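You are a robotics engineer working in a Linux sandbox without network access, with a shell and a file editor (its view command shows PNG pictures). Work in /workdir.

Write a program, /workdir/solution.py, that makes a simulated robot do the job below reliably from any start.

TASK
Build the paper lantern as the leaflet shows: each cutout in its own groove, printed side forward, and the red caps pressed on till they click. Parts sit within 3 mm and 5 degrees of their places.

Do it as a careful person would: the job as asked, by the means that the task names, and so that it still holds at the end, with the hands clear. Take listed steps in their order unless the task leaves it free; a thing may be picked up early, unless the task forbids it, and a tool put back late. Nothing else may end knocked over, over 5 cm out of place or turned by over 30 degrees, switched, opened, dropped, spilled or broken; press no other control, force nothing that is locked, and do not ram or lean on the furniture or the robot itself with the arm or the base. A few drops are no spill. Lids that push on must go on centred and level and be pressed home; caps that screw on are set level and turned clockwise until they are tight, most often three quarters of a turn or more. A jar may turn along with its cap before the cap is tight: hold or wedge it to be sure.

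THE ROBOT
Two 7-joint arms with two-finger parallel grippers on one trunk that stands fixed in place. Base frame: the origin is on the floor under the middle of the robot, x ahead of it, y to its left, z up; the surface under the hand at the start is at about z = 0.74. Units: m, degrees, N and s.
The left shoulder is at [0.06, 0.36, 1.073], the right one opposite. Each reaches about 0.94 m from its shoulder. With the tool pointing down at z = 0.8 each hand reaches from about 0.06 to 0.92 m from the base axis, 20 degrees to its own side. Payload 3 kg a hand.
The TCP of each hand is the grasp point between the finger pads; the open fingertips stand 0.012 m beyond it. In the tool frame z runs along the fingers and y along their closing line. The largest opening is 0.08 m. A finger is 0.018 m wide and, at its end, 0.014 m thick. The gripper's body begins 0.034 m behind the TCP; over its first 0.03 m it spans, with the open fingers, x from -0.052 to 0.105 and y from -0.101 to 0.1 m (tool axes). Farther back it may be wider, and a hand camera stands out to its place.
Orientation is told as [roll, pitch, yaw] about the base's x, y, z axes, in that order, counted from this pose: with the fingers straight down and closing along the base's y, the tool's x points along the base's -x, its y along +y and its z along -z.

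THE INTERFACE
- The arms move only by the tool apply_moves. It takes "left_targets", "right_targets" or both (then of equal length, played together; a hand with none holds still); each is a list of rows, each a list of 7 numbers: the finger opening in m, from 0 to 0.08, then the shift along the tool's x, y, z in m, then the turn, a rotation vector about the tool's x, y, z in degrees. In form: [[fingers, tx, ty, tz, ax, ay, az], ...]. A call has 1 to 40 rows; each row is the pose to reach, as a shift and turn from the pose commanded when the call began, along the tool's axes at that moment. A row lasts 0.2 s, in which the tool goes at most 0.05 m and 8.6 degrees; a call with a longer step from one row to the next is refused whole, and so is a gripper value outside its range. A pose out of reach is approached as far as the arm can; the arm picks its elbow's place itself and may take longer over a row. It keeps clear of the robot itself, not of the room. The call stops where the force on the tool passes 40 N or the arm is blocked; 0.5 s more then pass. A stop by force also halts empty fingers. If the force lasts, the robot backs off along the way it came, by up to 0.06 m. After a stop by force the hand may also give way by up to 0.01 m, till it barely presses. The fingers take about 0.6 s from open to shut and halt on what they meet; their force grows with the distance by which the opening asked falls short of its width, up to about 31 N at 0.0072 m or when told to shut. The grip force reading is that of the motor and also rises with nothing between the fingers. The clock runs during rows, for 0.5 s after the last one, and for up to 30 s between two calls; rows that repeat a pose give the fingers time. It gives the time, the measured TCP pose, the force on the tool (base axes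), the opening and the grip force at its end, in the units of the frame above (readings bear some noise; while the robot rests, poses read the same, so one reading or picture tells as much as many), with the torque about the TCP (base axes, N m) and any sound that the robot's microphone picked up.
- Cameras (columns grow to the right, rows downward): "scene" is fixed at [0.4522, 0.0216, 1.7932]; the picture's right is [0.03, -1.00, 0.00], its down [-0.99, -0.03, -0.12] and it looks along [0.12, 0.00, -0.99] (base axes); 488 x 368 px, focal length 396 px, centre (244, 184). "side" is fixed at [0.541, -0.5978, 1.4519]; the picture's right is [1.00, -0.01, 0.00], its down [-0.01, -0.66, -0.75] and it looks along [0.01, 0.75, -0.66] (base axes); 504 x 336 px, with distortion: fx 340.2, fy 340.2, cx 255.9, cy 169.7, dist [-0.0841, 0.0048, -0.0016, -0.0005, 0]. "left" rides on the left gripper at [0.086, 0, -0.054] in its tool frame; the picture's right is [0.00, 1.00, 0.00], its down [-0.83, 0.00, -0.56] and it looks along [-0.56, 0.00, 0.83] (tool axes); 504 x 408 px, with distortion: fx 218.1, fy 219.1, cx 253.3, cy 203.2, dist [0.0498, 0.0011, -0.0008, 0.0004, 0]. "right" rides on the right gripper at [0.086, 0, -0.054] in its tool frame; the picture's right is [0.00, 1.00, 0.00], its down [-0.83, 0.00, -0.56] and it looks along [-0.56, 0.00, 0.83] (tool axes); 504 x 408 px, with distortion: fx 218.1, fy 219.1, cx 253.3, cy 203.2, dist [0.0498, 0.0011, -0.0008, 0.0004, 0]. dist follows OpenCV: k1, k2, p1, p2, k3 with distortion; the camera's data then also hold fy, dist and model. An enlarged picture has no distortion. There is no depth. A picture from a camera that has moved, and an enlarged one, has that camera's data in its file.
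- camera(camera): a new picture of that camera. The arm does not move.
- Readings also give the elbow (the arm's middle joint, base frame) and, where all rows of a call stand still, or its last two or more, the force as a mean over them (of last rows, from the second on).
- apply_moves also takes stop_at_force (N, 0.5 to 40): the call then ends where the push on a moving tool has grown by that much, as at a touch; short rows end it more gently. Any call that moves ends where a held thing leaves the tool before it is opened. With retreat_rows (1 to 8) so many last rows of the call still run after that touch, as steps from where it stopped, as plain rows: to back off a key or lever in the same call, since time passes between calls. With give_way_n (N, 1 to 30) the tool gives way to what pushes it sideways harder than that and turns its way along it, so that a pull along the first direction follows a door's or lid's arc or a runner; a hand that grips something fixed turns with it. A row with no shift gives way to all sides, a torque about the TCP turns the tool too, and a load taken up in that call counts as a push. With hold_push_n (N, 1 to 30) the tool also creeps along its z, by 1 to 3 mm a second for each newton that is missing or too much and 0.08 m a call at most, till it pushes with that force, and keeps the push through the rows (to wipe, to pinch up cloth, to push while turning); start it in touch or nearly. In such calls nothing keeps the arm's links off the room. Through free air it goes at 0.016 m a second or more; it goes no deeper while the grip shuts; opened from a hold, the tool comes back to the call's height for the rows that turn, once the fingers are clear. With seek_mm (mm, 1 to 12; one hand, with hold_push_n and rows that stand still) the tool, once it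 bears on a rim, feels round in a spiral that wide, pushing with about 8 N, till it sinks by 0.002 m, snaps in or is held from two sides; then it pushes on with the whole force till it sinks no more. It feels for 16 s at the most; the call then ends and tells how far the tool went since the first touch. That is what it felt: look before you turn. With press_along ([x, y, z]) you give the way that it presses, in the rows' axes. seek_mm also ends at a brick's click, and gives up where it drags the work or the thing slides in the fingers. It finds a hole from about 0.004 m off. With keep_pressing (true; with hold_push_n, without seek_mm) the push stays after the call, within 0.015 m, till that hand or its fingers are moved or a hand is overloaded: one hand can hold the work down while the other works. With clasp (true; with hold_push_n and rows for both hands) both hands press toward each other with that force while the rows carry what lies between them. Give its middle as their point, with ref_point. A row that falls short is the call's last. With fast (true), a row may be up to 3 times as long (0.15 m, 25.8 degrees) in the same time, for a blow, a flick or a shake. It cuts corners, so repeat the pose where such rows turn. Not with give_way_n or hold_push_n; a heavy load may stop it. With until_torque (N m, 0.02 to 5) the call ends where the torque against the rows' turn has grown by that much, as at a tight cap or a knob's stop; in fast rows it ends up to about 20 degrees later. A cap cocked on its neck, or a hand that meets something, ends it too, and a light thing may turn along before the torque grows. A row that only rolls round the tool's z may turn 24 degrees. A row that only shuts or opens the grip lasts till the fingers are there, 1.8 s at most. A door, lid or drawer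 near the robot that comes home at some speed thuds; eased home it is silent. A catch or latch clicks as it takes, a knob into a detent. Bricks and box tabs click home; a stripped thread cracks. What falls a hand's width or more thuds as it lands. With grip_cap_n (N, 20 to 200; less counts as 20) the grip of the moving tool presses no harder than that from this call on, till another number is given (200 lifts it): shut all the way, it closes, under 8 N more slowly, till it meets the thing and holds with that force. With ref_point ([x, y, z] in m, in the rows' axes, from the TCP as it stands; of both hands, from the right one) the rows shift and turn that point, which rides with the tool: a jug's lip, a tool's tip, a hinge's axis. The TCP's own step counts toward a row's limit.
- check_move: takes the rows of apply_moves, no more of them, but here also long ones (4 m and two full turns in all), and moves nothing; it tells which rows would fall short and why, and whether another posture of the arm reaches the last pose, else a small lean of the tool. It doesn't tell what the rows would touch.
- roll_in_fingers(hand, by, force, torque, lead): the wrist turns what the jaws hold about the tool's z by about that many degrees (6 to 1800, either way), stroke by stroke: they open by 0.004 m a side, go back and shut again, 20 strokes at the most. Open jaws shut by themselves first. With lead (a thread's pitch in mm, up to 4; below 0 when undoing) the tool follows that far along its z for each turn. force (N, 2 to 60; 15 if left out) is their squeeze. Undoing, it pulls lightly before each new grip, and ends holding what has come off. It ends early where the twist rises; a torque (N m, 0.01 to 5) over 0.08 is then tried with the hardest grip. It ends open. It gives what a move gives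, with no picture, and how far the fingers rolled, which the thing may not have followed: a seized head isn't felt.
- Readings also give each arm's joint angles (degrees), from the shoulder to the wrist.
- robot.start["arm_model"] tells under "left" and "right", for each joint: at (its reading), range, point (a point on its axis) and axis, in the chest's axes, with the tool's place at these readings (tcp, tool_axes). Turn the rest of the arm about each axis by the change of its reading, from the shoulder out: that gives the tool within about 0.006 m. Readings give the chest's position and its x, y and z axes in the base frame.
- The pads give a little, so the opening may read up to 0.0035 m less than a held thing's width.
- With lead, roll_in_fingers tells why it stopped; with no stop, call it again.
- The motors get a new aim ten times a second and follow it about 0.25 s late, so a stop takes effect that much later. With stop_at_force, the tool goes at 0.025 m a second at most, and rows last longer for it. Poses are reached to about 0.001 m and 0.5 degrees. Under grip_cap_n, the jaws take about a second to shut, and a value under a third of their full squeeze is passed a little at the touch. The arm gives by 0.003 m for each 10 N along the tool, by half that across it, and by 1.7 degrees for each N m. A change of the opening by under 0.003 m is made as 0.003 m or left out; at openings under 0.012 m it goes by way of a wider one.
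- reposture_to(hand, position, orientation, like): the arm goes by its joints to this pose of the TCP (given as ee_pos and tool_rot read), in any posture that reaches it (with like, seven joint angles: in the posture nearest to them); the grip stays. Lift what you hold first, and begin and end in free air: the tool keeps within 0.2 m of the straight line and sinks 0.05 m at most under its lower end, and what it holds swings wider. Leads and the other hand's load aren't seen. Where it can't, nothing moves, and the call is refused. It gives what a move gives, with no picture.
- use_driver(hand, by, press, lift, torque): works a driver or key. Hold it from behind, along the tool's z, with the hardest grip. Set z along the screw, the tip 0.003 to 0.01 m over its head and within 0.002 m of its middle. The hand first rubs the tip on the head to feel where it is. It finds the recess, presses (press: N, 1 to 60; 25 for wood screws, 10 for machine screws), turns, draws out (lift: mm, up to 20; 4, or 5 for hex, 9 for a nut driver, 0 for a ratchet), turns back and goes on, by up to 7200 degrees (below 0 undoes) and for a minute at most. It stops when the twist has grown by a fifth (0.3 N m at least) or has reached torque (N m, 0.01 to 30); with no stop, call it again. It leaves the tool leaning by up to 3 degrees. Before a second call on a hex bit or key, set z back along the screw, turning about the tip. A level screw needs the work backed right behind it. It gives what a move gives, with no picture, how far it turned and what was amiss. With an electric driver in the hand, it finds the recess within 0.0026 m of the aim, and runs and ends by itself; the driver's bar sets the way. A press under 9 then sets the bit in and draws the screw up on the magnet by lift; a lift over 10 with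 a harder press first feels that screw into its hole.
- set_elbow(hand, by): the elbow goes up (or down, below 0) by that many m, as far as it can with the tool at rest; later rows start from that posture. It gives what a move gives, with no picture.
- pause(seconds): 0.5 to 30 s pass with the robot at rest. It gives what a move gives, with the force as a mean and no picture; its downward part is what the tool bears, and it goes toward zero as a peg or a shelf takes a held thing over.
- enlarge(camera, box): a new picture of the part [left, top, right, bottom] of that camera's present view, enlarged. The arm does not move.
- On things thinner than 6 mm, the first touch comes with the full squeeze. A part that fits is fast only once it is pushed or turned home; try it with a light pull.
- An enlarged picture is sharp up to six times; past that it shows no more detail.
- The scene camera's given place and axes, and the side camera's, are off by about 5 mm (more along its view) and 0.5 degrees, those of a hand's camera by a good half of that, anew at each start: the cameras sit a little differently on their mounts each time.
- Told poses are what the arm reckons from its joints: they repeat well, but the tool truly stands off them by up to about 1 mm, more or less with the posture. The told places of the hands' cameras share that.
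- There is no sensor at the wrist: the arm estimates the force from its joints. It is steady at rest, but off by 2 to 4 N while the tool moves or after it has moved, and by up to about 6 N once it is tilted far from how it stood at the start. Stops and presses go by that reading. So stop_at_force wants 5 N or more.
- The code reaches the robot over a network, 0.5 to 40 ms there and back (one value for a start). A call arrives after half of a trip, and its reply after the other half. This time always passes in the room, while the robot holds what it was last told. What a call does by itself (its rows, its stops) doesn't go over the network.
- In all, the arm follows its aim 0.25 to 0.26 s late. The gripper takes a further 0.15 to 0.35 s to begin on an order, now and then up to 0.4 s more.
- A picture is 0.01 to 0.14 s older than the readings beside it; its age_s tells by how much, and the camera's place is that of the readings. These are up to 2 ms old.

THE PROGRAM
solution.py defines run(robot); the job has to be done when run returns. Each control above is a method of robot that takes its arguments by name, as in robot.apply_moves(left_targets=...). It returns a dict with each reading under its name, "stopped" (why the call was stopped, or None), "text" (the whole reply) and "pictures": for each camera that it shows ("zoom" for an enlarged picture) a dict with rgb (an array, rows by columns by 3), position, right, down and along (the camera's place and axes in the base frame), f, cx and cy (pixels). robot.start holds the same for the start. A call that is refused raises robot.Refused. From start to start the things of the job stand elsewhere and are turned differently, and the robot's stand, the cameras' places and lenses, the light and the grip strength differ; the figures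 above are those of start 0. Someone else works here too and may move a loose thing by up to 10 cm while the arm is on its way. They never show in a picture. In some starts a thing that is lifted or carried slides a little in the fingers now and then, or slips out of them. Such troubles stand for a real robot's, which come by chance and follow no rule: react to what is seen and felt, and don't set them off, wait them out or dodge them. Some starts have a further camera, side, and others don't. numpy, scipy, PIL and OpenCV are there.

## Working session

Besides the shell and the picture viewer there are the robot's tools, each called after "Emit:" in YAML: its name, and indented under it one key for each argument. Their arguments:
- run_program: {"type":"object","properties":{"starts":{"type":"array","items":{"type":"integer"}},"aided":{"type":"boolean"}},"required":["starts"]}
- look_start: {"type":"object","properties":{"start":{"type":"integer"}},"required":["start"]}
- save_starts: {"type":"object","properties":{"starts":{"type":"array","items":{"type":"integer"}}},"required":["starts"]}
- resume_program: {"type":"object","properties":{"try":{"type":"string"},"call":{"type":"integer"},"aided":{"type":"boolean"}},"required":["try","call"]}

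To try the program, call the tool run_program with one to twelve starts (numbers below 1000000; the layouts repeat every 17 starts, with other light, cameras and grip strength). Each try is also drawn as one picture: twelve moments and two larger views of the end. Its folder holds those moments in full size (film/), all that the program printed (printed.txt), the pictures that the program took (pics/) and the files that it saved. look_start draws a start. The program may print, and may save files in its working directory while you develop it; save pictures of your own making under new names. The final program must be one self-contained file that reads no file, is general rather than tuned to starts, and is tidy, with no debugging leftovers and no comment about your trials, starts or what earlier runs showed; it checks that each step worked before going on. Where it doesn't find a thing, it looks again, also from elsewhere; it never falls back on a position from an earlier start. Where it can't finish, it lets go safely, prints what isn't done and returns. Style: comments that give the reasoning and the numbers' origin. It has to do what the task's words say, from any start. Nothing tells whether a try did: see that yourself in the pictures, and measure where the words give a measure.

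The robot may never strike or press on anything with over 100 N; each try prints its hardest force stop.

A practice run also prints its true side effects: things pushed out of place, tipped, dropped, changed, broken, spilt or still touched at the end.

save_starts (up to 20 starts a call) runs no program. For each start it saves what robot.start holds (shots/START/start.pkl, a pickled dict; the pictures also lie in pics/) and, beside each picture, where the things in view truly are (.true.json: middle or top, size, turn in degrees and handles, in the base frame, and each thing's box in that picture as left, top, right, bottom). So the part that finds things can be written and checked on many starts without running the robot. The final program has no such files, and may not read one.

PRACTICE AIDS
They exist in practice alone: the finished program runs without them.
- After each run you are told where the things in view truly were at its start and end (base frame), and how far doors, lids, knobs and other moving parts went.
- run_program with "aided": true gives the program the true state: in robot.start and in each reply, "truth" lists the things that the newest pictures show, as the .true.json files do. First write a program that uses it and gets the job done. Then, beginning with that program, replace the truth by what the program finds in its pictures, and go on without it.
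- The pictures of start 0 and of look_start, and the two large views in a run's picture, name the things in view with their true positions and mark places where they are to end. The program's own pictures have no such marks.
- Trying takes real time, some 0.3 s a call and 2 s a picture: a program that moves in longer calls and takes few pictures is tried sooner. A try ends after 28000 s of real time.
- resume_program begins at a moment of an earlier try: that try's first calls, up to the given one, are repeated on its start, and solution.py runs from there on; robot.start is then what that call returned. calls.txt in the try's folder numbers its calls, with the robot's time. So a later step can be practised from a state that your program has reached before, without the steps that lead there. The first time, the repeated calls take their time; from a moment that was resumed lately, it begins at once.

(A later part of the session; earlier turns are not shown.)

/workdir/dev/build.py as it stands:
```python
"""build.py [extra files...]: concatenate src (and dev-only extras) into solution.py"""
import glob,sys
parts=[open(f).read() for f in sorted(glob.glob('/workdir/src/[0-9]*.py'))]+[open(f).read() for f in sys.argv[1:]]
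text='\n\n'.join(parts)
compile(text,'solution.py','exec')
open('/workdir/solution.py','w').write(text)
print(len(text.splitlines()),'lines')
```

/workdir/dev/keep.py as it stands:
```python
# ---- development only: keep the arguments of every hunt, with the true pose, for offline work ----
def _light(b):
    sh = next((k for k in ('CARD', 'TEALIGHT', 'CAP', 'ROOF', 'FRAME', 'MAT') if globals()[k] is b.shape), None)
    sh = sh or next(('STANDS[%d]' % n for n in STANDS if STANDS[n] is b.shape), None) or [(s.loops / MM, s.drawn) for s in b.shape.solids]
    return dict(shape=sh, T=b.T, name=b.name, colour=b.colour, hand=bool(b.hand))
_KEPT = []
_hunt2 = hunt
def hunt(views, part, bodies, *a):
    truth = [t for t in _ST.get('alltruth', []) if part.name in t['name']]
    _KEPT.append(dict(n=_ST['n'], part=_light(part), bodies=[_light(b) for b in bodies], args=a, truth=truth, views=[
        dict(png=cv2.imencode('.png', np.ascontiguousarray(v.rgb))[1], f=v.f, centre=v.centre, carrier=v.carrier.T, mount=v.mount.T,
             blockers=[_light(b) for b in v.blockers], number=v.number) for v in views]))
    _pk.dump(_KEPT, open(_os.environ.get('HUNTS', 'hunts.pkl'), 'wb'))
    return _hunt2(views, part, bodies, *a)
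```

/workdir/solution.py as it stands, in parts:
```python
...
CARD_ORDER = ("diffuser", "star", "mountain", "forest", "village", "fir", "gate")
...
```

```bash
cd /workdir && cat src/55_finder.py
```

```text
# ----------------------------------------------------------------------------------------------
# Finding the things
# ----------------------------------------------------------------------------------------------

# Shares of red and green in each card's colour.
CARD_COLOURS = {"diffuser": (0.36, 0.34), "star": (0.52, 0.39), "mountain": (0.19, 0.34), "forest": (0.14, 0.46),
                "village": (0.69, 0.19), "fir": (0.24, 0.48), "gate": (0.50, 0.34)}
# Camera places (hand, x, y) that cover the arms' reach; the later ones look behind tall things.
STATIONS = (("right", 0.58, -0.33), ("left", 0.58, 0.36), ("right", 0.55, -0.05), ("left", 0.62, 0.10),
            ("right", 0.66, -0.45), ("left", 0.66, 0.45), ("right", 0.40, -0.20), ("left", 0.40, 0.25))


class Finder:
    def __init__(self, bench):
        self.bench = bench

    def overviews(self):
        """Views from high above: from three stations first, then from one more each time."""
        views = []
        for side, x, y in STATIONS:
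            hand = getattr(self.bench, side)
            self.bench.travel(hand, eye_pose(np.array([x, y, TABLE + 0.45]), 0, 17))
            views.append(hand.look())
            if len(views) >= 3:
                yield views

    def survey(self):
        """Find all that isn't known, looking from further stations while something is missing."""
        bench = self.bench
        for views in self.overviews():
            if not bench.frame:
                self.find_frame(PlanView(views))
                if not bench.frame:
                    continue
                self.calibrate()
            plan = PlanView(views)
            if not bench.mat:
                self.find_mat(plan)
            self.find_stands(plan)
            self.find_loose(plan)
            if not self.missing():
                return
        raise Trouble("not found: " + ", ".join(self.missing()))

    def missing(self):
        names = [b.name for b in self.bench.parts] + [b.name for b in (self.bench.frame, self.bench.mat) if b]
        wanted = ("frame", "mat", "roof", "tealight", "tealight", "cap", "cap", *CARD_ORDER)
        return list((collections.Counter(wanted) - collections.Counter(names)).elements())

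    def frame_in(self, view, T):
        """The frame as one picture has it, near this pose. The camera may be 10 mm off where it is told to sit."""
        frame = Body(FRAME, T, name="frame")
        snap([view], frame, grid_moves(spread(16, 2), spread(16, 2), spread(8, 4), about_z=spread(3, 3)), 1.2)
        snap([view], frame, grid_moves(spread(3, 1), spread(3, 1), spread(4, 2), about_z=spread(2, 1)), 0.5)
        frame.outlines = fit([view], [frame.loosen((6, 6, 5, 1, 1, 3))], reaches=(2.5, 1.5, 0.8, 0.4))
        return frame

    def find_frame(self, plan):
        for T in plan.search(FRAME, ON_MAT, range(0, 360, 4), 3):
            view = self.bench.look_at(Body(FRAME, T, name="frame"), distance=0.32)
            frame = self.frame_in(view, T)
            if frame.support > 0.65:
                self.bench.frame, frame.colour = frame, colour_in(view, frame)
                return

    def calibrate(self):
        """Find how the cameras truly sit on the hands: so that the frame stands in one place
        from whichever side it is seen, and the fingers where they are."""
        bench, frame = self.bench, self.bench.frame
        marks = Body(finger_marks(WIDE_OPEN / 2 / MM), np.eye(4), hand=True)
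        seen_at = {}
        for hand in sorted(bench.hands, key=lambda h: gap(h.T, frame.T)[0]):
            own = Body(FRAME, upright(*frame.T[:2, 3], ON_MAT, heading(frame.T)), (9, 9, 2, 0.4, 0.4, 3))
            toward = frame.T[:3, 3] - hand.shoulder
            yaws = np.degrees(np.arctan2(toward[1], toward[0])) + np.array([0, -80, 80])
            views = [bench.look_at(frame, 25, yaw + spread(10, 10), [hand], 0.30) for yaw in yaws]
            fingers = hand.look(apply(hand.T, marks.shape.bounds))
            fingers.blockers = []
            free = [hand.mount] + [v.carrier.loosen(POSTURE) for v in views]
            for _ in range(3):    # a picture that misled in one round is set right by the better camera of the next
                outlines = [self.frame_in(view, own.T).outlines[0] for view in views]
                for outline in outlines:
                    outline.body = own
                for reach in (30, 15, 8, 4, 2):
                    solve(outlines, [own, *free], reach * MM)
                fit([*views, fingers], [own, marks], reaches=(3, 2, 1, 0.5), also_free=free)
                if own.support > 0.85 and marks.support > 0.6:
                    break
            seen_at[hand] = own.T
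        # Each arm stands off its told poses by its own millimetre or so. Let them meet in the middle.
        middle = np.mean([T[:3, 3] for T in seen_at.values()], 0)
        for hand, T in seen_at.items():
            hand.base = pose(middle - T[:3, 3])
            frame.loosen(FLAT, hand.base @ T)

    def find_mat(self, plan):
        bench = self.bench
        mat = Body(MAT, plan.search(MAT, TABLE, np.arange(0, 180, 1.5), 1)[0], (8, 8, 1, 0.1, 0.1, 2), name="mat")
        fit(plan.views, [mat], bench.bodies(), (6, 3, 2))
        if mat.support > 0.5:
            mat.T = upright(*mat.T[:2, 3], TABLE, heading(mat.T) + 180 * (mat.T[0, 1] < 0))    # its y points away
            # The leaflet stands 25 mm behind the mat and leans back by 20 degrees. Keep out of all that strip.
            steps = [box(-500, 500, 180 + 0.36 * z, 400, 0, z + 10, False) for z in range(0, 260, 10)]
            # The table ends at a wall, 225 mm beyond the mat's left end. 35 mm are left for the hand to turn in.
            wall = box(-700, -580, -700, 400, 0, 1000, False)
            bench.mat, bench.keep_out = mat, Body(Shape([*steps, wall]), mat.T, name="leaflet")
            bench.keep_out.colour = (170, 162, 150)    # white paper, as the hands' cameras show it

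    def find_stands(self, plan):
        """The two stands. Once all seven cards are seen, each gets the name that its colour suits best."""
        bench = self.bench
        if len(bench.stands) == 2:
            return
        loaded = {n: joined([(STANDS[n], np.eye(4))] + [(CARD, T) for T in slot_places(n)]) for n in STANDS}
        tried = [s.T for s in bench.stands]
        for T in plan.search(loaded[3], ON_MAT, range(0, 180, 3), 40):
            if len(bench.stands) == 2 or len(tried) == 5:
                break
            if any(gap(T, other)[0] < 0.12 for other in tried) or not self.is_free(T):
                continue
            tried.append(T)
            T = T @ upright(0, 0, 0, 180 * (T[0, 1] < 0))    # its y away from the robot
            view = bench.look_at(Body(loaded[4], T, name="stand"), 38, [heading(T) + 90])
            for count in (4, 3):    # three slots would fit a part of four
                if self.read_stand(view, Body(loaded[count], T), count):
                    break
        if len(bench.stands) == 2:
            cards = [p for p in bench.parts if p.kind is CARDS]
            unlike = np.array([[shares(c.colour) - CARD_COLOURS[n] for n in CARD_ORDER] for c in cards])
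            for i, j in zip(*linear_sum_assignment(np.sum(unlike ** 2, 2))):
                cards[i].name = CARD_ORDER[j]

    def read_stand(self, view, whole, count):
        """Fit a stand and its cards, and note each card's colour and printed side."""
        bench = self.bench
        for _ in range(2):
            snap([view], whole, grid_moves(spread(8, 2), spread(64, 2), about_z=spread(1.5, 1.5)), 1.2, bench.bodies())
        stand = Body(STANDS[count], whole.T, FLAT, name="stand")
        cards = [Part(CARDS, whole.T @ T, "card") for T in slot_places(count)]
        for card in cards:
            snap([view], card, grid_moves(about_x=spread(4, 0.4)), 0.5, [stand, *cards])
            card.loosen((3, 1.5, 1, 3, 0.3, 1)).stand = stand
        fit([view], [stand, *cards], bench.bodies(), (3, 2, 1, 0.5))
        if min(b.support for b in [stand, *cards]) < 0.7:
            return False
        x, z = np.meshgrid(np.arange(-70, 70, 0.3), np.arange(CARD_HEIGHT - 7.5, CARD_HEIGHT - 1.5, 0.3))
        for card in cards:
            bar = sample(view.smooth, view.project(apply(card.T, np.dstack([x, 0 * x - 1, z]) * MM))[0])
            card.colour, light = np.median(bar, (0, 1)), bar.mean(2)
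            # The print's snow stands out of the top bar by 14 % or more, the grain of a blank face by 3 %.
            card.blank = np.percentile(light - ndimage.median_filter(light, 15), 99.5) < 0.06 * light.mean()
        # The diffuser is blank on both sides. It counts as facing like the others.
        for card in cards:
            if np.linalg.norm(shares(card.colour) - CARD_COLOURS["diffuser"]) < 0.07:
                card.blank = np.mean([other.blank for other in cards if other is not card]) > 0.5
        for card, slot in zip(cards, slot_places(count)):
            card.slot = slot @ upright(0, 0, 0, 180 * card.blank)
            card.loosen(CARDS.slack, stand.T @ card.slot)
        stand.colour = colour_in(view, stand, cards)
        bench.stands.append(stand)
        bench.parts += cards
        return True

    def search(self, part, seats):
        """Find a part that was dropped or moved, however it lies: near its last place, then further off.
        Till then it keeps its last pose, so that the hands stay as high as it can stand."""
        bench, others, likely = self.bench, self.bench.bodies(part), [part.rested_at, *seats]
        spot = np.r_[part.middle[:2], ON_MAT + 0.05]
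        place = Body(Shape([box(-120, 120, -120, 120, -50, 30)]), pose(spot), name=part.name)
        far = 0.3 if part.kind in (CARDS, ROOFS) else 0.7    # round things roll
        rounds = ((views, far) for views in itertools.islice(self.overviews(), 0, None, 2))
        for views, reach in itertools.chain([(bench.look_around(part, place, 0.38), 0.17)], rounds):
            for T in self.leads(views, part, spot, reach, likely) if views else ():
                twin = Body(part.shape, T, name=part.name)
                close = bench.look_around(part, twin, 0.3)
                if close and self.pin_down(close, part, twin, others, likely):
                    part.loosen(part.kind.slack, bench.lifted(twin)).stand = None
                    if part.kind is CARDS:
                        bench.note_slot(part)
                    return
            if reach == far and part.kind is not CARDS and self.find_upright(views, part):
                return
        raise DeadEnd(f"the {part.name} can't be found")

    def leads(self, views, part, spot, reach, likely):
        """Poses that are worth a close look: where it was taken from if its edges show there, since it may
        just have dropped back; then those that its colour suggests, if they rest on something."""
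        bench, others = self.bench, self.bench.bodies(part)
        twin = Body(part.shape, part.rested_at, (4, 4, 4, 5, 5, 5), name=part.name)
        fit(views, [twin], [b for b in others if b.shape is not CARD], (7, 4, 2, 1))
        if twin.support > 0.75 and twin.seen >= 100:    # a shorter outline may fit the mat's grid by chance
            yield twin.T
        room = bench.room(part, bench.keep_out)
        for T in hunt(views, part, others, spot, reach, likely):
            points = apply(T, part.shape.skin)
            x, _, z = points.mean(0)
            if np.min(points[:, 2] - room.heights(points)) < 0.04 and x > 0.2 and z > TABLE - 0.01:
                yield T

    def pin_down(self, views, part, twin, others, likely=()):
        """Bring the twin to the part's pose in close views, by its colour and then by its edges. Where some
        of it lies in shadow, its colour leads further astray. False if it isn't there."""
        lead, fits = twin.T, []
        twin.T = hunt(views, part, others, twin.middle, 0.06, [lead, *likely])[0]
        for _ in range(2):    # the second time from the best of the first
            for T in [*part.look_alikes(twin.T), lead]:
                for slack, reaches in ((4, (4, 2, 1, 0.6)), (15, (12, 8, 8, 4, 4, 2, 1, 0.6))):
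                    fits.append(Body(part.shape, T, (slack,) * 3 + (3 * slack,) * 3, name=part.name))
                    fit(views, fits[-1:], [b for b in others if b.shape is not CARD], reaches)
            best = max(fits, key=self.credit)
            twin.T = part.like_last(best.T)
            if part.kind is not ROOFS and not 0.45 < best.support < 0.75:
                break
        return best.support > 0.6 and best.seen >= 40

    def credit(self, body):
        """How much speaks for a fitted pose. Nothing lies deep in the floor. A cap shows much the same
        outline however it is turned, and more of it from beneath, but it mostly stands or lies level."""
        surplus = body.support - 0.55 - 0.04 * max(0, self.bench.sunk(body) / MM - 2)
        if body.shape is not CAP:
            return body.seen * surplus
        tilt = angle_between(body.T[:3, 2], UP)
        return np.sqrt(body.seen) * (surplus - 0.08 * (min(tilt, abs(tilt - 90)) > 10))

    def follow(self, body):
        """Find the frame or a stand, with what sits in it, near where it was."""
        bench, was = self.bench, body.T
        whole = joined([(b.shape, inverse(was) @ b.T) for b in [body, *bench.riders(body)]])
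        for views in self.overviews():
            places = PlanView(views).search(whole, ON_MAT, heading(was) + spread(60, 3), 30)
            for T in [T for T in places if gap(T, was)[0] < 0.16][:3]:
                bench.put(body, T)
                view = bench.look_at(Body(whole, T, name=body.name), 30, distance=0.32, through=body)
                twin = Body(whole, T)
                moves = grid_moves(spread(14, 2), spread(14, 2), about_z=spread(3, 1.5))
                snap([view], twin, moves, 1.2, bench.bodies(body, *bench.riders(body)))
                bench.put(body, twin.T)
                if bench.refit([view], body, 3, FLAT):
                    return
            bench.put(body, was)
        raise DeadEnd(f"the {body.name} can't be found")

    def is_free(self, T):
        """Whether no known thing, bar the mat, stands at this place."""
        return self.bench.room().margin(np.array([[*T[:2, 3], ON_MAT + 3 * MM]]), False) > 0

    def red_spots(self, plan):
        """Places of red spots of a cap's size, the reddest first."""
        spots = []
        for view in plan.views:
            image, covered = plan.redrawn(view, ON_MAT + 8 * MM)
            r, g, b = np.moveaxis(image, -1, 0)
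            redness = (r - 2 * g + b) / (r + 10) * (r > b) * covered    # 0.7 for a cap, about 0 for wood
            stats, centres = cv2.connectedComponentsWithStats((redness > 0.3).astype(np.uint8))[2:]
            for area, centre in zip(stats[1:, cv2.CC_STAT_AREA] * (plan.CELL / MM) ** 2, centres[1:, ::-1]):
                top = np.r_[plan.CORNER + centre * plan.CELL, ON_MAT + 8 * MM]
                if 60 < area < 700 and view.visible(top[None], self.bench.bodies(self.bench.mat))[0]:
                    spots.append((abs(area - 330), upright(*top)))
        return [T for _, T in sorted(spots, key=lambda spot: spot[0])]

    def standing(self, plan, kind, name):
        """Roofs, tealights or caps that stand upright where nothing is known. Each has to bear a close look."""
        if kind is CAPS:
            places = self.red_spots(plan)
        elif kind is ROOFS:
            places = plan.search(ROOF, ON_MAT - 3 * MM, range(0, 180, 4), 12)
        else:
            places = plan.search(Shape(lines=circle(0, 0, 20, 18.5)), ON_MAT - 3 * MM, [0], 12)
        tried = []
        for T in places:
            if len(tried) < 4 and self.is_free(T) and all(gap(T, other)[0] > 0.015 for other in tried):
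                tried.append(T)
                part = Part(kind, upright(*T[:2, 3], self.bench.floor_under(T[:3, 3]), heading(T)), name)
                if self.examine(part):
                    yield part

    def find_loose(self, plan):
        for kind, name in ((ROOFS, "roof"), (TEALIGHTS, "tealight"), (CAPS, "cap")):
            for part in itertools.islice(self.standing(plan, kind, name), self.missing().count(name)):
                self.bench.parts.append(part)

    def find_upright(self, views, part):
        """Look for a lost roof, tealight or cap as at the start, in case its colour doesn't set it off."""
        self.bench.parts.remove(part)
        try:
            twin = next(self.standing(PlanView(views), part.kind, part.name), None)
        finally:
            self.bench.parts.append(part)
        if twin:
            part.loosen(part.kind.slack, twin.T)
        return bool(twin)

    def examine(self, part):
        """Look closely at a loose part from two sides. It may lie aslant on the mat's edge."""
        bench = self.bench
        slack = {ROOFS: (4, 4, 4, 4, 4, 2), TEALIGHTS: (4, 4, 4, 15, 15, 0.01), CAPS: (4, 4, 4, 3, 3, 0.01)}[part.kind]
        first = bench.look_at(part, 20, distance=0.24)
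        if part.kind is not CAPS:
            tilts = spread(4, 2) if part.kind is ROOFS else spread(24, 8)
            moves = grid_moves(spread(10, 2), spread(10, 2), spread(4, 4), about_x=tilts, about_y=tilts)
            snap([first], part, moves, 1.5, bench.bodies())
        if not bench.refit([first], part, 10, slack):
            return False
        yaw = heading(first.carrier.T @ pose(rotation=FINGERS_DOWN))
        second = bench.look_at(part, 25, [yaw + a for a in (-120, -90, -60, 60, 90, 120)], distance=0.24)
        fit([first, second], [part.loosen(slack)], bench.bodies(), (5, 4))
        found = bench.refit([first, second], part, 0, slack)
        part.colour = colour_in(first, part)
        part.loosen(part.kind.slack, bench.lifted(part))
        return found
```

```bash
cd /workdir && cat > dev/cfg.py <<'EOF'
SEED = 11
STEPS = ('tealight', 'roof', 'cap') + CARD_ORDER
DROPS = ('diffuser', 'forest', 'roof', 'gate', 'cap')
LATE = (0.2, 1.0)
EOF
python dev/build.py dev/hook.py dev/keep.py dev/cfg.py dev/slip.py && tail -c 300 solution.py
```

```text
2433 lines
.random() < 0.8) if name in DROPS else None; _SL['first'] = _SL['due'] == 0
    try:
        _install(self, name, seats); _log('INSTALLED', name)
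    except Trouble as t:
        _log('GAVE UP', name)
        for h in self.bench.hands:
            if h.held: self.set_down(h)
Builder.install = _inst
```

Emit:
run_program:
  starts: [3,9,14,16]
  aided: true

```text
start 3: the program ran to its end; ended at 1064 s after 558 calls; force stops 0; side effects: none; picture: runs/039_start3/film.png
truly, at the start (base frame, m): lantern frame middle [0.594, 0.042, 0.815], turned -90.0 degrees; gate cutout middle [0.735, -0.2, 0.806], turned -90.0 degrees; fir cutout middle [0.695, 0.24, 0.806], turned -90.0 degrees; village cutout middle [0.775, -0.2, 0.806], turned -90.0 degrees; forest cutout middle [0.775, 0.24, 0.806], turned -90.0 degrees; mountain cutout middle [0.695, -0.2, 0.806], turned -90.0 degrees; star cutout middle [0.737, 0.24, 0.806], turned -90.0 degrees; diffuser sheet middle [0.815, 0.24, 0.806], turned -90.0 degrees; roof frame middle [0.537, 0.258, 0.763], turned 62.0 degrees; battery tealight middle [0.558, -0.145, 0.767], turned -134.0 degrees; battery tealight middle [0.539, -0.208, 0.767], turned 62.0 degrees; pin cap middle [0.61, -0.213, 0.758], turned 1.0 degrees; pin cap middle [0.653, -0.292, 0.758], turned -139.0 degrees; card stand middle [0.755, 0.24, 0.764], turned -90.0 degrees; project board middle [0.69, 0.02, 0.744], turned -90.0 degrees; card stand middle [0.735, -0.2, 0.764], turned -90.0 degrees
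truly, at the end (base frame, m): lantern frame middle [0.594, 0.042, 0.815], turned -90.0 degrees; gate cutout middle [0.52, 0.041, 0.814], turned -90.0 degrees; fir cutout middle [0.535, 0.042, 0.814], turned -89.0 degrees; village cutout middle [0.55, 0.042, 0.814], turned -90.0 degrees; forest cutout middle [0.565, 0.042, 0.814], turned -89.0 degrees; mountain cutout middle [0.58, 0.042, 0.814], turned -90.0 degrees; star cutout middle [0.595, 0.042, 0.814], turned -90.0 degrees; diffuser sheet middle [0.714, 0.085, 0.767], turned -76.0 degrees; roof frame middle [0.566, 0.042, 0.882], turned -89.0 degrees; battery tealight middle [0.652, 0.001, 0.781], turned -134.0 degrees; battery tealight middle [0.652, 0.084, 0.781], turned 83.0 degrees; pin cap middle [0.564, 0.125, 0.883], turned 31.0 degrees; pin cap middle [0.604, 0.014, 0.871], turned 32.0 degrees
A setback: the diffuser slipped out of the fingers.
A setback: neither hand can get hold of the diffuser.
A setback: neither hand can get hold of the diffuser.
A setback: neither hand can get hold of the diffuser.
A setback: the forest slipped out of the fingers.
A setback: the forest slipped out of the fingers.
A setback: the gate slipped out of the fingers.
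A setback: the roof slipped out of the fingers.
A setback: the cap slipped out of the fingers.
A setback: neither hand can get hold of the cap.
A setback: neither hand can get hold of the cap.
A setback: neither hand can get hold of the cap.
The lantern is built.

start 9: the program ran to its end; ended at 1265 s after 657 calls; force stops 0; side effects: none; picture: runs/039_start9/film.png
truly, at the start (base frame, m): lantern frame middle [0.595, 0.12, 0.815], turned -19.0 degrees; gate cutout middle [0.735, -0.1, 0.806], turned -90.0 degrees; fir cutout middle [0.695, 0.34, 0.806], turned -90.0 degrees; village cutout middle [0.775, -0.1, 0.806], turned -90.0 degrees; forest cutout middle [0.775, 0.34, 0.806], turned -90.0 degrees; mountain cutout middle [0.695, -0.1, 0.806], turned -90.0 degrees; star cutout middle [0.737, 0.34, 0.806], turned -90.0 degrees; diffuser sheet middle [0.815, 0.34, 0.806], turned -90.0 degrees; roof frame middle [0.502, 0.377, 0.761], turned -75.0 degrees; battery tealight middle [0.573, -0.029, 0.767], turned 112.0 degrees; battery tealight middle [0.392, -0.001, 0.759], turned 44.0 degrees; pin cap middle [0.442, -0.101, 0.75], turned 163.0 degrees; pin cap middle [0.676, -0.2, 0.758], turned -173.0 degrees; card stand middle [0.735, -0.1, 0.764], turned -90.0 degrees; card stand middle [0.755, 0.34, 0.764], turned -90.0 degrees; project board middle [0.69, 0.12, 0.744], turned -90.0 degrees
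truly, at the end (base frame, m): lantern frame middle [0.595, 0.12, 0.815], turned -19.0 degrees; gate cutout middle [0.571, 0.051, 0.814], turned -19.0 degrees; fir cutout middle [0.575, 0.064, 0.814], turned -19.0 degrees; village cutout middle [0.581, 0.079, 0.814], turned -19.0 degrees; forest cutout middle [0.584, 0.093, 0.814], turned -19.0 degrees; mountain cutout middle [0.59, 0.107, 0.814], turned -19.0 degrees; star cutout middle [0.595, 0.121, 0.814], turned -19.0 degrees; diffuser sheet middle [0.673, 0.184, 0.78], turned -28.0 degrees; roof frame middle [0.586, 0.093, 0.882], turned 161.0 degrees; battery tealight middle [0.654, 0.161, 0.781], turned -147.0 degrees; battery tealight middle [0.576, 0.189, 0.781], turned 135.0 degrees; pin cap middle [0.507, 0.12, 0.883], turned -114.0 degrees; pin cap middle [0.664, 0.066, 0.884], turned -154.0 degrees; napkin middle [0.393, -0.619, 0.761], its own corners [[0.403, -0.575, 0.74], [0.446, -0.665, 0.747], [0.327, -0.732, 0.74], [0.28, -0.566, 0.74]], 35% lying open
A setback: the tealight slipped out of the fingers.
A setback: the diffuser slipped out of the fingers.
A setback: neither hand can get hold of the diffuser.
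A setback: neither hand can get hold of the diffuser.
A setback: neither hand can get hold of the diffuser.
A setback: the forest slipped out of the fingers.
A setback: the gate slipped out of the fingers.
A setback: the roof slipped out of the fingers.
A setback: the roof slipped out of the fingers.
A setback: the cap slipped out of the fingers.
A setback: the cap slipped out of the fingers.
A setback: the cap slipped out of the fingers.
A setback: the cap had to be set down to be taken anew.
The lantern is built.

start 14: the program ran to its end; ended at 1554 s after 830 calls; force stops 1, the hardest at 40 N; side effects: none; picture: runs/039_start14/film.png
truly, at the start (base frame, m): lantern frame middle [0.642, 0.068, 0.815], turned -89.0 degrees; gate cutout middle [0.737, -0.151, 0.806], turned -89.0 degrees; fir cutout middle [0.692, 0.288, 0.806], turned -89.0 degrees; village cutout middle [0.777, -0.151, 0.806], turned -89.0 degrees; forest cutout middle [0.772, 0.289, 0.806], turned -89.0 degrees; mountain cutout middle [0.697, -0.152, 0.806], turned -89.0 degrees; star cutout middle [0.734, 0.289, 0.806], turned -89.0 degrees; diffuser sheet middle [0.812, 0.289, 0.806], turned -89.0 degrees; roof frame middle [0.519, 0.303, 0.762], turned -175.0 degrees; battery tealight middle [0.559, -0.086, 0.767], turned -83.0 degrees; battery tealight middle [0.454, -0.172, 0.759], turned 151.0 degrees; pin cap middle [0.536, -0.171, 0.758], turned -111.0 degrees; pin cap middle [0.692, -0.301, 0.758], turned -95.0 degrees; card stand middle [0.752, 0.289, 0.764], turned -89.0 degrees; project board middle [0.69, 0.068, 0.744], turned -89.0 degrees; card stand middle [0.737, -0.151, 0.764], turned -89.0 degrees
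truly, at the end (base frame, m): lantern frame middle [0.642, 0.068, 0.815], turned -89.0 degrees; gate cutout middle [0.568, 0.067, 0.814], turned -89.0 degrees; fir cutout middle [0.583, 0.067, 0.814], turned -89.0 degrees; village cutout middle [0.598, 0.067, 0.814], turned -90.0 degrees; forest cutout middle [0.613, 0.066, 0.814], turned -89.0 degrees; mountain cutout middle [0.627, 0.067, 0.814], turned -89.0 degrees; star cutout middle [0.643, 0.067, 0.814], turned -89.0 degrees; diffuser sheet middle [0.658, 0.068, 0.814], turned -89.0 degrees; roof frame middle [0.613, 0.068, 0.882], turned 91.0 degrees; battery tealight middle [0.701, 0.025, 0.781], turned 158.0 degrees; battery tealight middle [0.701, 0.11, 0.781], turned 172.0 degrees; pin cap middle [0.614, -0.016, 0.883], turned -101.0 degrees; pin cap middle [0.612, 0.15, 0.883], turned -19.0 degrees; napkin middle [0.393, -0.669, 0.761], its own corners [[0.403, -0.625, 0.74], [0.446, -0.715, 0.747], [0.327, -0.782, 0.74], [0.28, -0.616, 0.74]], 35% lying open
A setback: the tealight can't be lined up.
A setback: the diffuser slipped out of the fingers.
A setback: the forest slipped out of the fingers.
A setback: the gate slipped out of the fingers.
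A setback: the gate can't be found.
A setback: the gate can't be found.
A setback: the roof slipped out of the fingers.
A setback: the cap slipped out of the fingers.
A setback: the cap slipped out of the fingers.
A setback: the cap had to be set down to be taken anew.
A setback: the cap had to be set down to be taken anew.
The lantern is built.

start 16: the program ran to its end; ended at 980 s after 578 calls; force stops 0; side effects: none; picture: runs/039_start16/film.png
truly, at the start (base frame, m): lantern frame middle [0.579, 0.107, 0.815], turned -86.0 degrees; gate cutout middle [0.735, -0.1, 0.806], turned -90.0 degrees; fir cutout middle [0.695, 0.34, 0.806], turned -90.0 degrees; village cutout middle [0.775, -0.1, 0.806], turned -90.0 degrees; forest cutout middle [0.775, 0.34, 0.806], turned -90.0 degrees; mountain cutout middle [0.695, -0.1, 0.806], turned -90.0 degrees; star cutout middle [0.737, 0.34, 0.806], turned -90.0 degrees; diffuser sheet middle [0.815, 0.34, 0.806], turned -90.0 degrees; roof frame middle [0.547, 0.341, 0.763], turned 118.0 degrees; battery tealight middle [0.534, -0.08, 0.767], turned -97.0 degrees; battery tealight middle [0.467, -0.205, 0.759], turned -82.0 degrees; pin cap middle [0.548, -0.034, 0.758], turned 32.0 degrees; pin cap middle [0.652, -0.233, 0.758], turned -149.0 degrees; project board middle [0.69, 0.12, 0.744], turned -90.0 degrees; card stand middle [0.755, 0.34, 0.764], turned -90.0 degrees; card stand middle [0.735, -0.1, 0.764], turned -90.0 degrees
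truly, at the end (base frame, m): lantern frame middle [0.579, 0.107, 0.815], turned -86.0 degrees; gate cutout middle [0.505, 0.102, 0.814], turned -86.0 degrees; fir cutout middle [0.521, 0.104, 0.814], turned -86.0 degrees; village cutout middle [0.535, 0.104, 0.814], turned -86.0 degrees; forest cutout middle [0.551, 0.106, 0.814], turned -86.0 degrees; mountain cutout middle [0.566, 0.107, 0.814], turned -86.0 degrees; star cutout middle [0.581, 0.107, 0.814], turned -86.0 degrees; diffuser sheet middle [0.595, 0.108, 0.814], turned -86.0 degrees; roof frame middle [0.55, 0.106, 0.882], turned 94.0 degrees; battery tealight middle [0.635, 0.153, 0.781], turned -32.0 degrees; battery tealight middle [0.642, 0.07, 0.781], turned -48.0 degrees; pin cap middle [0.556, 0.023, 0.883], turned 18.0 degrees; pin cap middle [0.544, 0.188, 0.883], turned 169.0 degrees; napkin middle [0.393, -0.619, 0.761], its own corners [[0.403, -0.575, 0.74], [0.446, -0.665, 0.747], [0.327, -0.732, 0.74], [0.28, -0.566, 0.74]], 35% lying open
A setback: the diffuser slipped out of the fingers.
A setback: the forest slipped out of the fingers.
A setback: the fir slipped out of the fingers.
A setback: the fir slipped out of the fingers.
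A setback: the gate slipped out of the fingers.
A setback: the roof slipped out of the fingers.
A setback: the cap slipped out of the fingers.
A setback: the cap slipped out of the fingers.
A setback: the cap had to be set down to be taken anew.
The lantern is built.
```

```bash
cd /workdir && python dev/sumry.py 039 | cut -c1-190 | grep -v INSTALLED | head -120
```

```text
== 039_start14
124 190.6 TROUBLE the tealight can't be lined up
153 225.8  -> [657.2 83.3 1014.5] F [-2.4 1.0 0.7] w 13.3 g 0 heard: thud
154 226.7 DROPPED diffuser row 4
155 226.7    truth [('diffuser sheet', [0.675, 0.123, 0.832], -105.0, 17)]
179 274.7 show_card right
182 283.3  -> [420.5 201.0 1149.0] F [-2.0 0.0 1.6] w 79.6 g 0 left hand out of reach, approached as far as the arm can: row 1
252 382.3 DROPPED forest row 8
253 382.3    truth [('forest cutout', [0.613, 0.069, 0.891], -89.0, 25)]
342 520.8 DROPPED gate row 7
343 520.8    truth [('gate cutout', [0.515, 0.057, 0.754], -97.0, 102)]
442 757.4 TROUBLE the gate can't be found
561 1031.3 plan gate left grasp [70.5 -12.0 40.0] lean 90 width 9 odd True tool tilt 12 cpu 4.1
569 1061.3 hand_over left
601 1103.1 show_card right
604 1111.9 -> [418.7 199.7 1150.1] F [-0.4 0.6 0.4] w 79.9 g 0 left hand out of reach, approached as far as the arm can: row 1
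627 1146.5 -> [518.3 304.5 940.2] F [-1.0 1.1 2.4] w 36.6 g 0 heard: thud
628 1147.9 DROPPED roof row 5
629 1147.9    truth [('roof frame', [0.514, 0.303, 0.762], -176.0, 4)]
675 1226.9 -> [659.1 -111.8 926.1] F [-2.1 0.8 0.5] w 28.9 g 0 heard: thud
676 1227.8 DROPPED cap row 2
677 1227.8    truth [('pin cap', [0.536, -0.171, 0.758], -111.0, 0), ('pin cap', [0.657, -0.094, 0.758], -76.0, 0)]
727 1319.5 DROPPED cap row 2
728 1319.5    truth [('pin cap', [0.614, -0.016, 0.883], -101.0, 0), ('pin cap', [0.635, 0.041, 0.873], -168.0, 117)]
743 1348.7 plan cap left grasp [1.0 11.2 4.4] lean 117 width 17.97486505786894 odd True tool tilt 0 cpu 8.3
751 1378.9 standing_place [583.7 298.8 770.6][75.3 163.1 0.1] tool tilt 0 part tilt 117 cpu 4.6
756 1396.4 TROUBLE the cap had to be set down to be taken anew
769 1417.1 plan cap left grasp [1.6 9.1 6.3] lean 75 width 18 odd True tool tilt 17 cpu 8.8
778 1458.0 standing_place [460.1 229.0 756.7][-136.1 -78.4 -42.8] tool tilt 35 part tilt 40 cpu 4.5
788 1480.5 TROUBLE the cap had to be set down to be taken anew
830 1554.5 end cpu 340
== 039_start16
109 184.4 DROPPED diffuser row 7
110 184.4    truth [('diffuser sheet', [0.816, 0.339, 0.806], -90.0, 2)]
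196 306.8 DROPPED forest row 1
197 306.8    truth [('forest cutout', [0.775, 0.34, 0.806], -90.0, 0)]
262 407.6 TROUBLE the fir slipped out of the fingers
329 516.2 DROPPED gate row 7
330 516.2    truth [('gate cutout', [0.504, 0.101, 0.886], -89.0, 32)]
384 612.2 DROPPED roof row 2
385 612.2    truth [('roof frame', [0.546, 0.223, 0.843], 114.0, 53)]
440 702.8 DROPPED cap row 6
441 702.8    truth [('pin cap', [0.548, -0.034, 0.758], 32.0, 0), ('pin cap', [0.574, 0.077, 0.873], -172.0, 137)]
481 782.0 plan cap left grasp [-5.6 9.5 4.2] lean 137 width 18.044922379208405 odd True tool tilt 0 cpu 8.2
490 804.2 standing_place [610.8 327.8 770.9][-84.0 -159.1 0.9] tool tilt 1 part tilt 136 cpu 3.9
491 810.4  -> [600.9 254.7 938.9] F [-1.0 0.6 0.3] w 28.9 g 0 heard: thud
492 812.3 DROPPED cap row 2
493 812.3    truth [('pin cap', [0.556, 0.022, 0.883], 18.0, 0), ('pin cap', [0.588, 0.235, 0.757], -48.0, 90)]
508 837.0 plan cap left grasp [2.5 10.0 14.0] lean 60 width 18.065853060100444 odd True tool tilt 30 cpu 12.0
519 880.9 standing_place [478.0 313.2 759.5][21.3 -138.5 3.5] tool tilt 40 part tilt 20 cpu 2.6
530 903.2 TROUBLE the cap had to be set down to be taken anew
535 910.1  -> [406.0 351.9 1050.1] F [-1.9 1.0 1.3] w 29.6 g 0 left hand out of reach, approached as far as the arm can: row 1
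537 912.4  -> [389.2 357.5 1069.4] F [-1.5 0.5 1.6] w 29.6 g 0 left hand out of reach, approached as far as the arm can: row 1
540 915.0  -> [410.1 381.7 1069.3] F [-0.2 0.5 0.7] w 29.6 g 0 left hand out of reach, approached as far as the arm can: row 1
578 980.0 end cpu 148
== 039_start3
108 184.4  -> [610.5 57.7 1013.3] F [-0.8 0.8 0.1] w 13.5 g 0 heard: thud
109 185.5 DROPPED diffuser row 5
110 185.5    truth [('diffuser sheet', [0.714, 0.085, 0.767], -76.0, 69)]
123 208.0 TROUBLE neither hand can get hold of the diffuser
153 284.9 TROUBLE the diffuser couldn't be built in
153 284.9 GAVE UP diffuser
206 369.3  -> [563.8 56.9 1012.2] F [1.2 -0.6 0.2] w 13.5 g 0 heard: thud
207 370.4 DROPPED forest row 8
208 370.4    truth [('forest cutout', [0.439, 0.031, 0.741], -92.0, 90)]
227 401.8 plan forest right grasp [-70.5 -12.0 52.5] lean 90 width 9 odd True tool tilt 0 cpu 4.1
234 429.0 TROUBLE the forest slipped out of the fingers
253 456.1 plan forest right grasp [-70.5 -12.0 52.5] lean 90 width 9 odd True tool tilt 0 cpu 3.6
261 484.0 hand_over right
357 615.3  -> [615.6 -80.6 1013.3] F [1.2 -0.6 0.9] w 13.5 g 0 heard: thud
358 616.4 DROPPED gate row 2
359 616.4    truth [('gate cutout', [0.61, -0.124, 0.756], -90.0, 90)]
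376 646.3 plan gate right grasp [-20.0 13.9 6.5] lean 90 width 13 odd True tool tilt 20 cpu 12.0
383 681.3 hand_over right
392 693.4  -> [374.1 337.3 1124.7] F [-0.8 -1.7 -1.8] w 80.0 g 0 left hand out of reach, approached as far as the arm can: row 1
397 699.9  -> [407.2 241.3 1152.9] F [-1.5 -3.8 -1.3] w 80.0 g 0 left hand out of reach, approached as far as the arm can: row 1
442 769.5 DROPPED roof row 16
443 769.5    truth [('roof frame', [0.558, 0.079, 0.882], -63.0, 1)]
489 843.5 DROPPED cap row 8
490 843.5    truth [('pin cap', [0.61, -0.213, 0.758], 1.0, 0), ('pin cap', [0.604, 0.014, 0.871], 31.0, 52)]
527 911.8 TROUBLE neither hand can get hold of the cap
557 1031.3 TROUBLE neither hand can get hold of the cap
557 1031.3 TROUBLE the cap couldn't be built in
557 1031.3 GAVE UP cap
558 1063.8 end cpu 306
== 039_start9
116 207.0  -> [653.8 160.8 865.6] F [1.1 0.8 1.4] w 0.0 g 12 heard: thud | stopped in row 2 (left hand): the held thing left the tool
116 207.0 TROUBLE the tealight slipped out of the fingers
142 269.3  -> [663.3 145.2 935.8] F [-0.3 0.6 -0.3] w 35.3 g 22 left hand out of reach, approached as far as the arm can: row 1
167 311.7  -> [632.1 181.3 1012.9] F [0.7 1.1 -0.4] w 13.5 g 0 heard: thud
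168 312.9 DROPPED diffuser row 5
169 312.9    truth [('diffuser sheet', [0.673, 0.184, 0.78], -28.0, 53)]
186 343.7 TROUBLE neither hand can get hold of the diffuser
212 411.1 TROUBLE the diffuser couldn't be built in
212 411.1 GAVE UP diffuser
223 436.8 show_card left
226 444.0  -> [420.6 -200.5 1148.0] F [1.2 -0.1 -0.1] w 79.9 g 0 right hand out of reach, approached as far as the arm can: row 1
272 506.6 DROPPED forest row 9
273 506.6    truth [('forest cutout', [0.584, 0.093, 0.814], -19.0, 0)]
344 612.6 DROPPED gate row 2
345 612.6    truth [('gate cutout', [0.614, -0.131, 0.767], 9.0, 90)]
359 638.5 plan gate left grasp [70.5 12.0 40.0] lean 90 width 9 odd True tool tilt 13 cpu 7.1
367 672.0 hand_over left
376 683.7  -> [409.1 -190.6 1150.3] F [0.3 0.8 1.7] w 79.9 g 0 right hand out of reach, approached as far as the arm can: row 1
415 740.4  -> [501.6 377.0 941.4] F [-0.5 1.6 1.6] w 0.0 g 15 heard: thud | stopped in row 7 (left hand): the held thing left the tool
415 740.4 TROUBLE the roof slipped out of the fingers
436 777.8  -> [501.9 375.4 941.6] F [1.4 1.4 -0.2] w 37.1 g 0 heard: thud
437 779.1 DROPPED roof row 5
438 779.1    truth [('roof frame', [0.502, 0.376, 0.761], -75.0, 4)]
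483 853.0 DROPPED cap row 7
484 853.0    truth [('pin cap', [0.442, -0.101, 0.75], 163.0, 0), ('pin cap', [0.663, 0.065, 0.884], -154.0, 0)]
516 926.0  -> [507.7 118.7 926.8] F [0.9 0.3 1.7] w 29.2 g 0 heard: thud
517 927.1 DROPPED cap row 7
518 927.1    truth [('pin cap', [0.384, -0.106, 0.749], 4.0, 90), ('pin cap', [0.664, 0.066, 0.884], -154.0, 0)]
564 1068.8 plan cap left grasp [-1.7 9.8 8.8] lean 60 width 18 odd True tool tilt 30 cpu 11.2
578 1109.8 -> [407.6 -105.5 931.9] F [0.4 0.0 -0.1] w 0.0 g 17 heard: thud | stopped in row 7 (left hand): the held thing left the tool
578 1109.8 TROUBLE the cap slipped out of the fingers
592 1134.9 plan cap left grasp [-1.7 9.8 8.8] lean 60 width 18 odd True tool tilt 31 cpu 10.8
606 1175.0 standing_place [476.2 295.9 757.1][51.5 -142.0 13.9] tool tilt 30 part tilt 30 cpu 2.8
616 1196.3 TROUBLE the cap had to be set down to be taken anew
```

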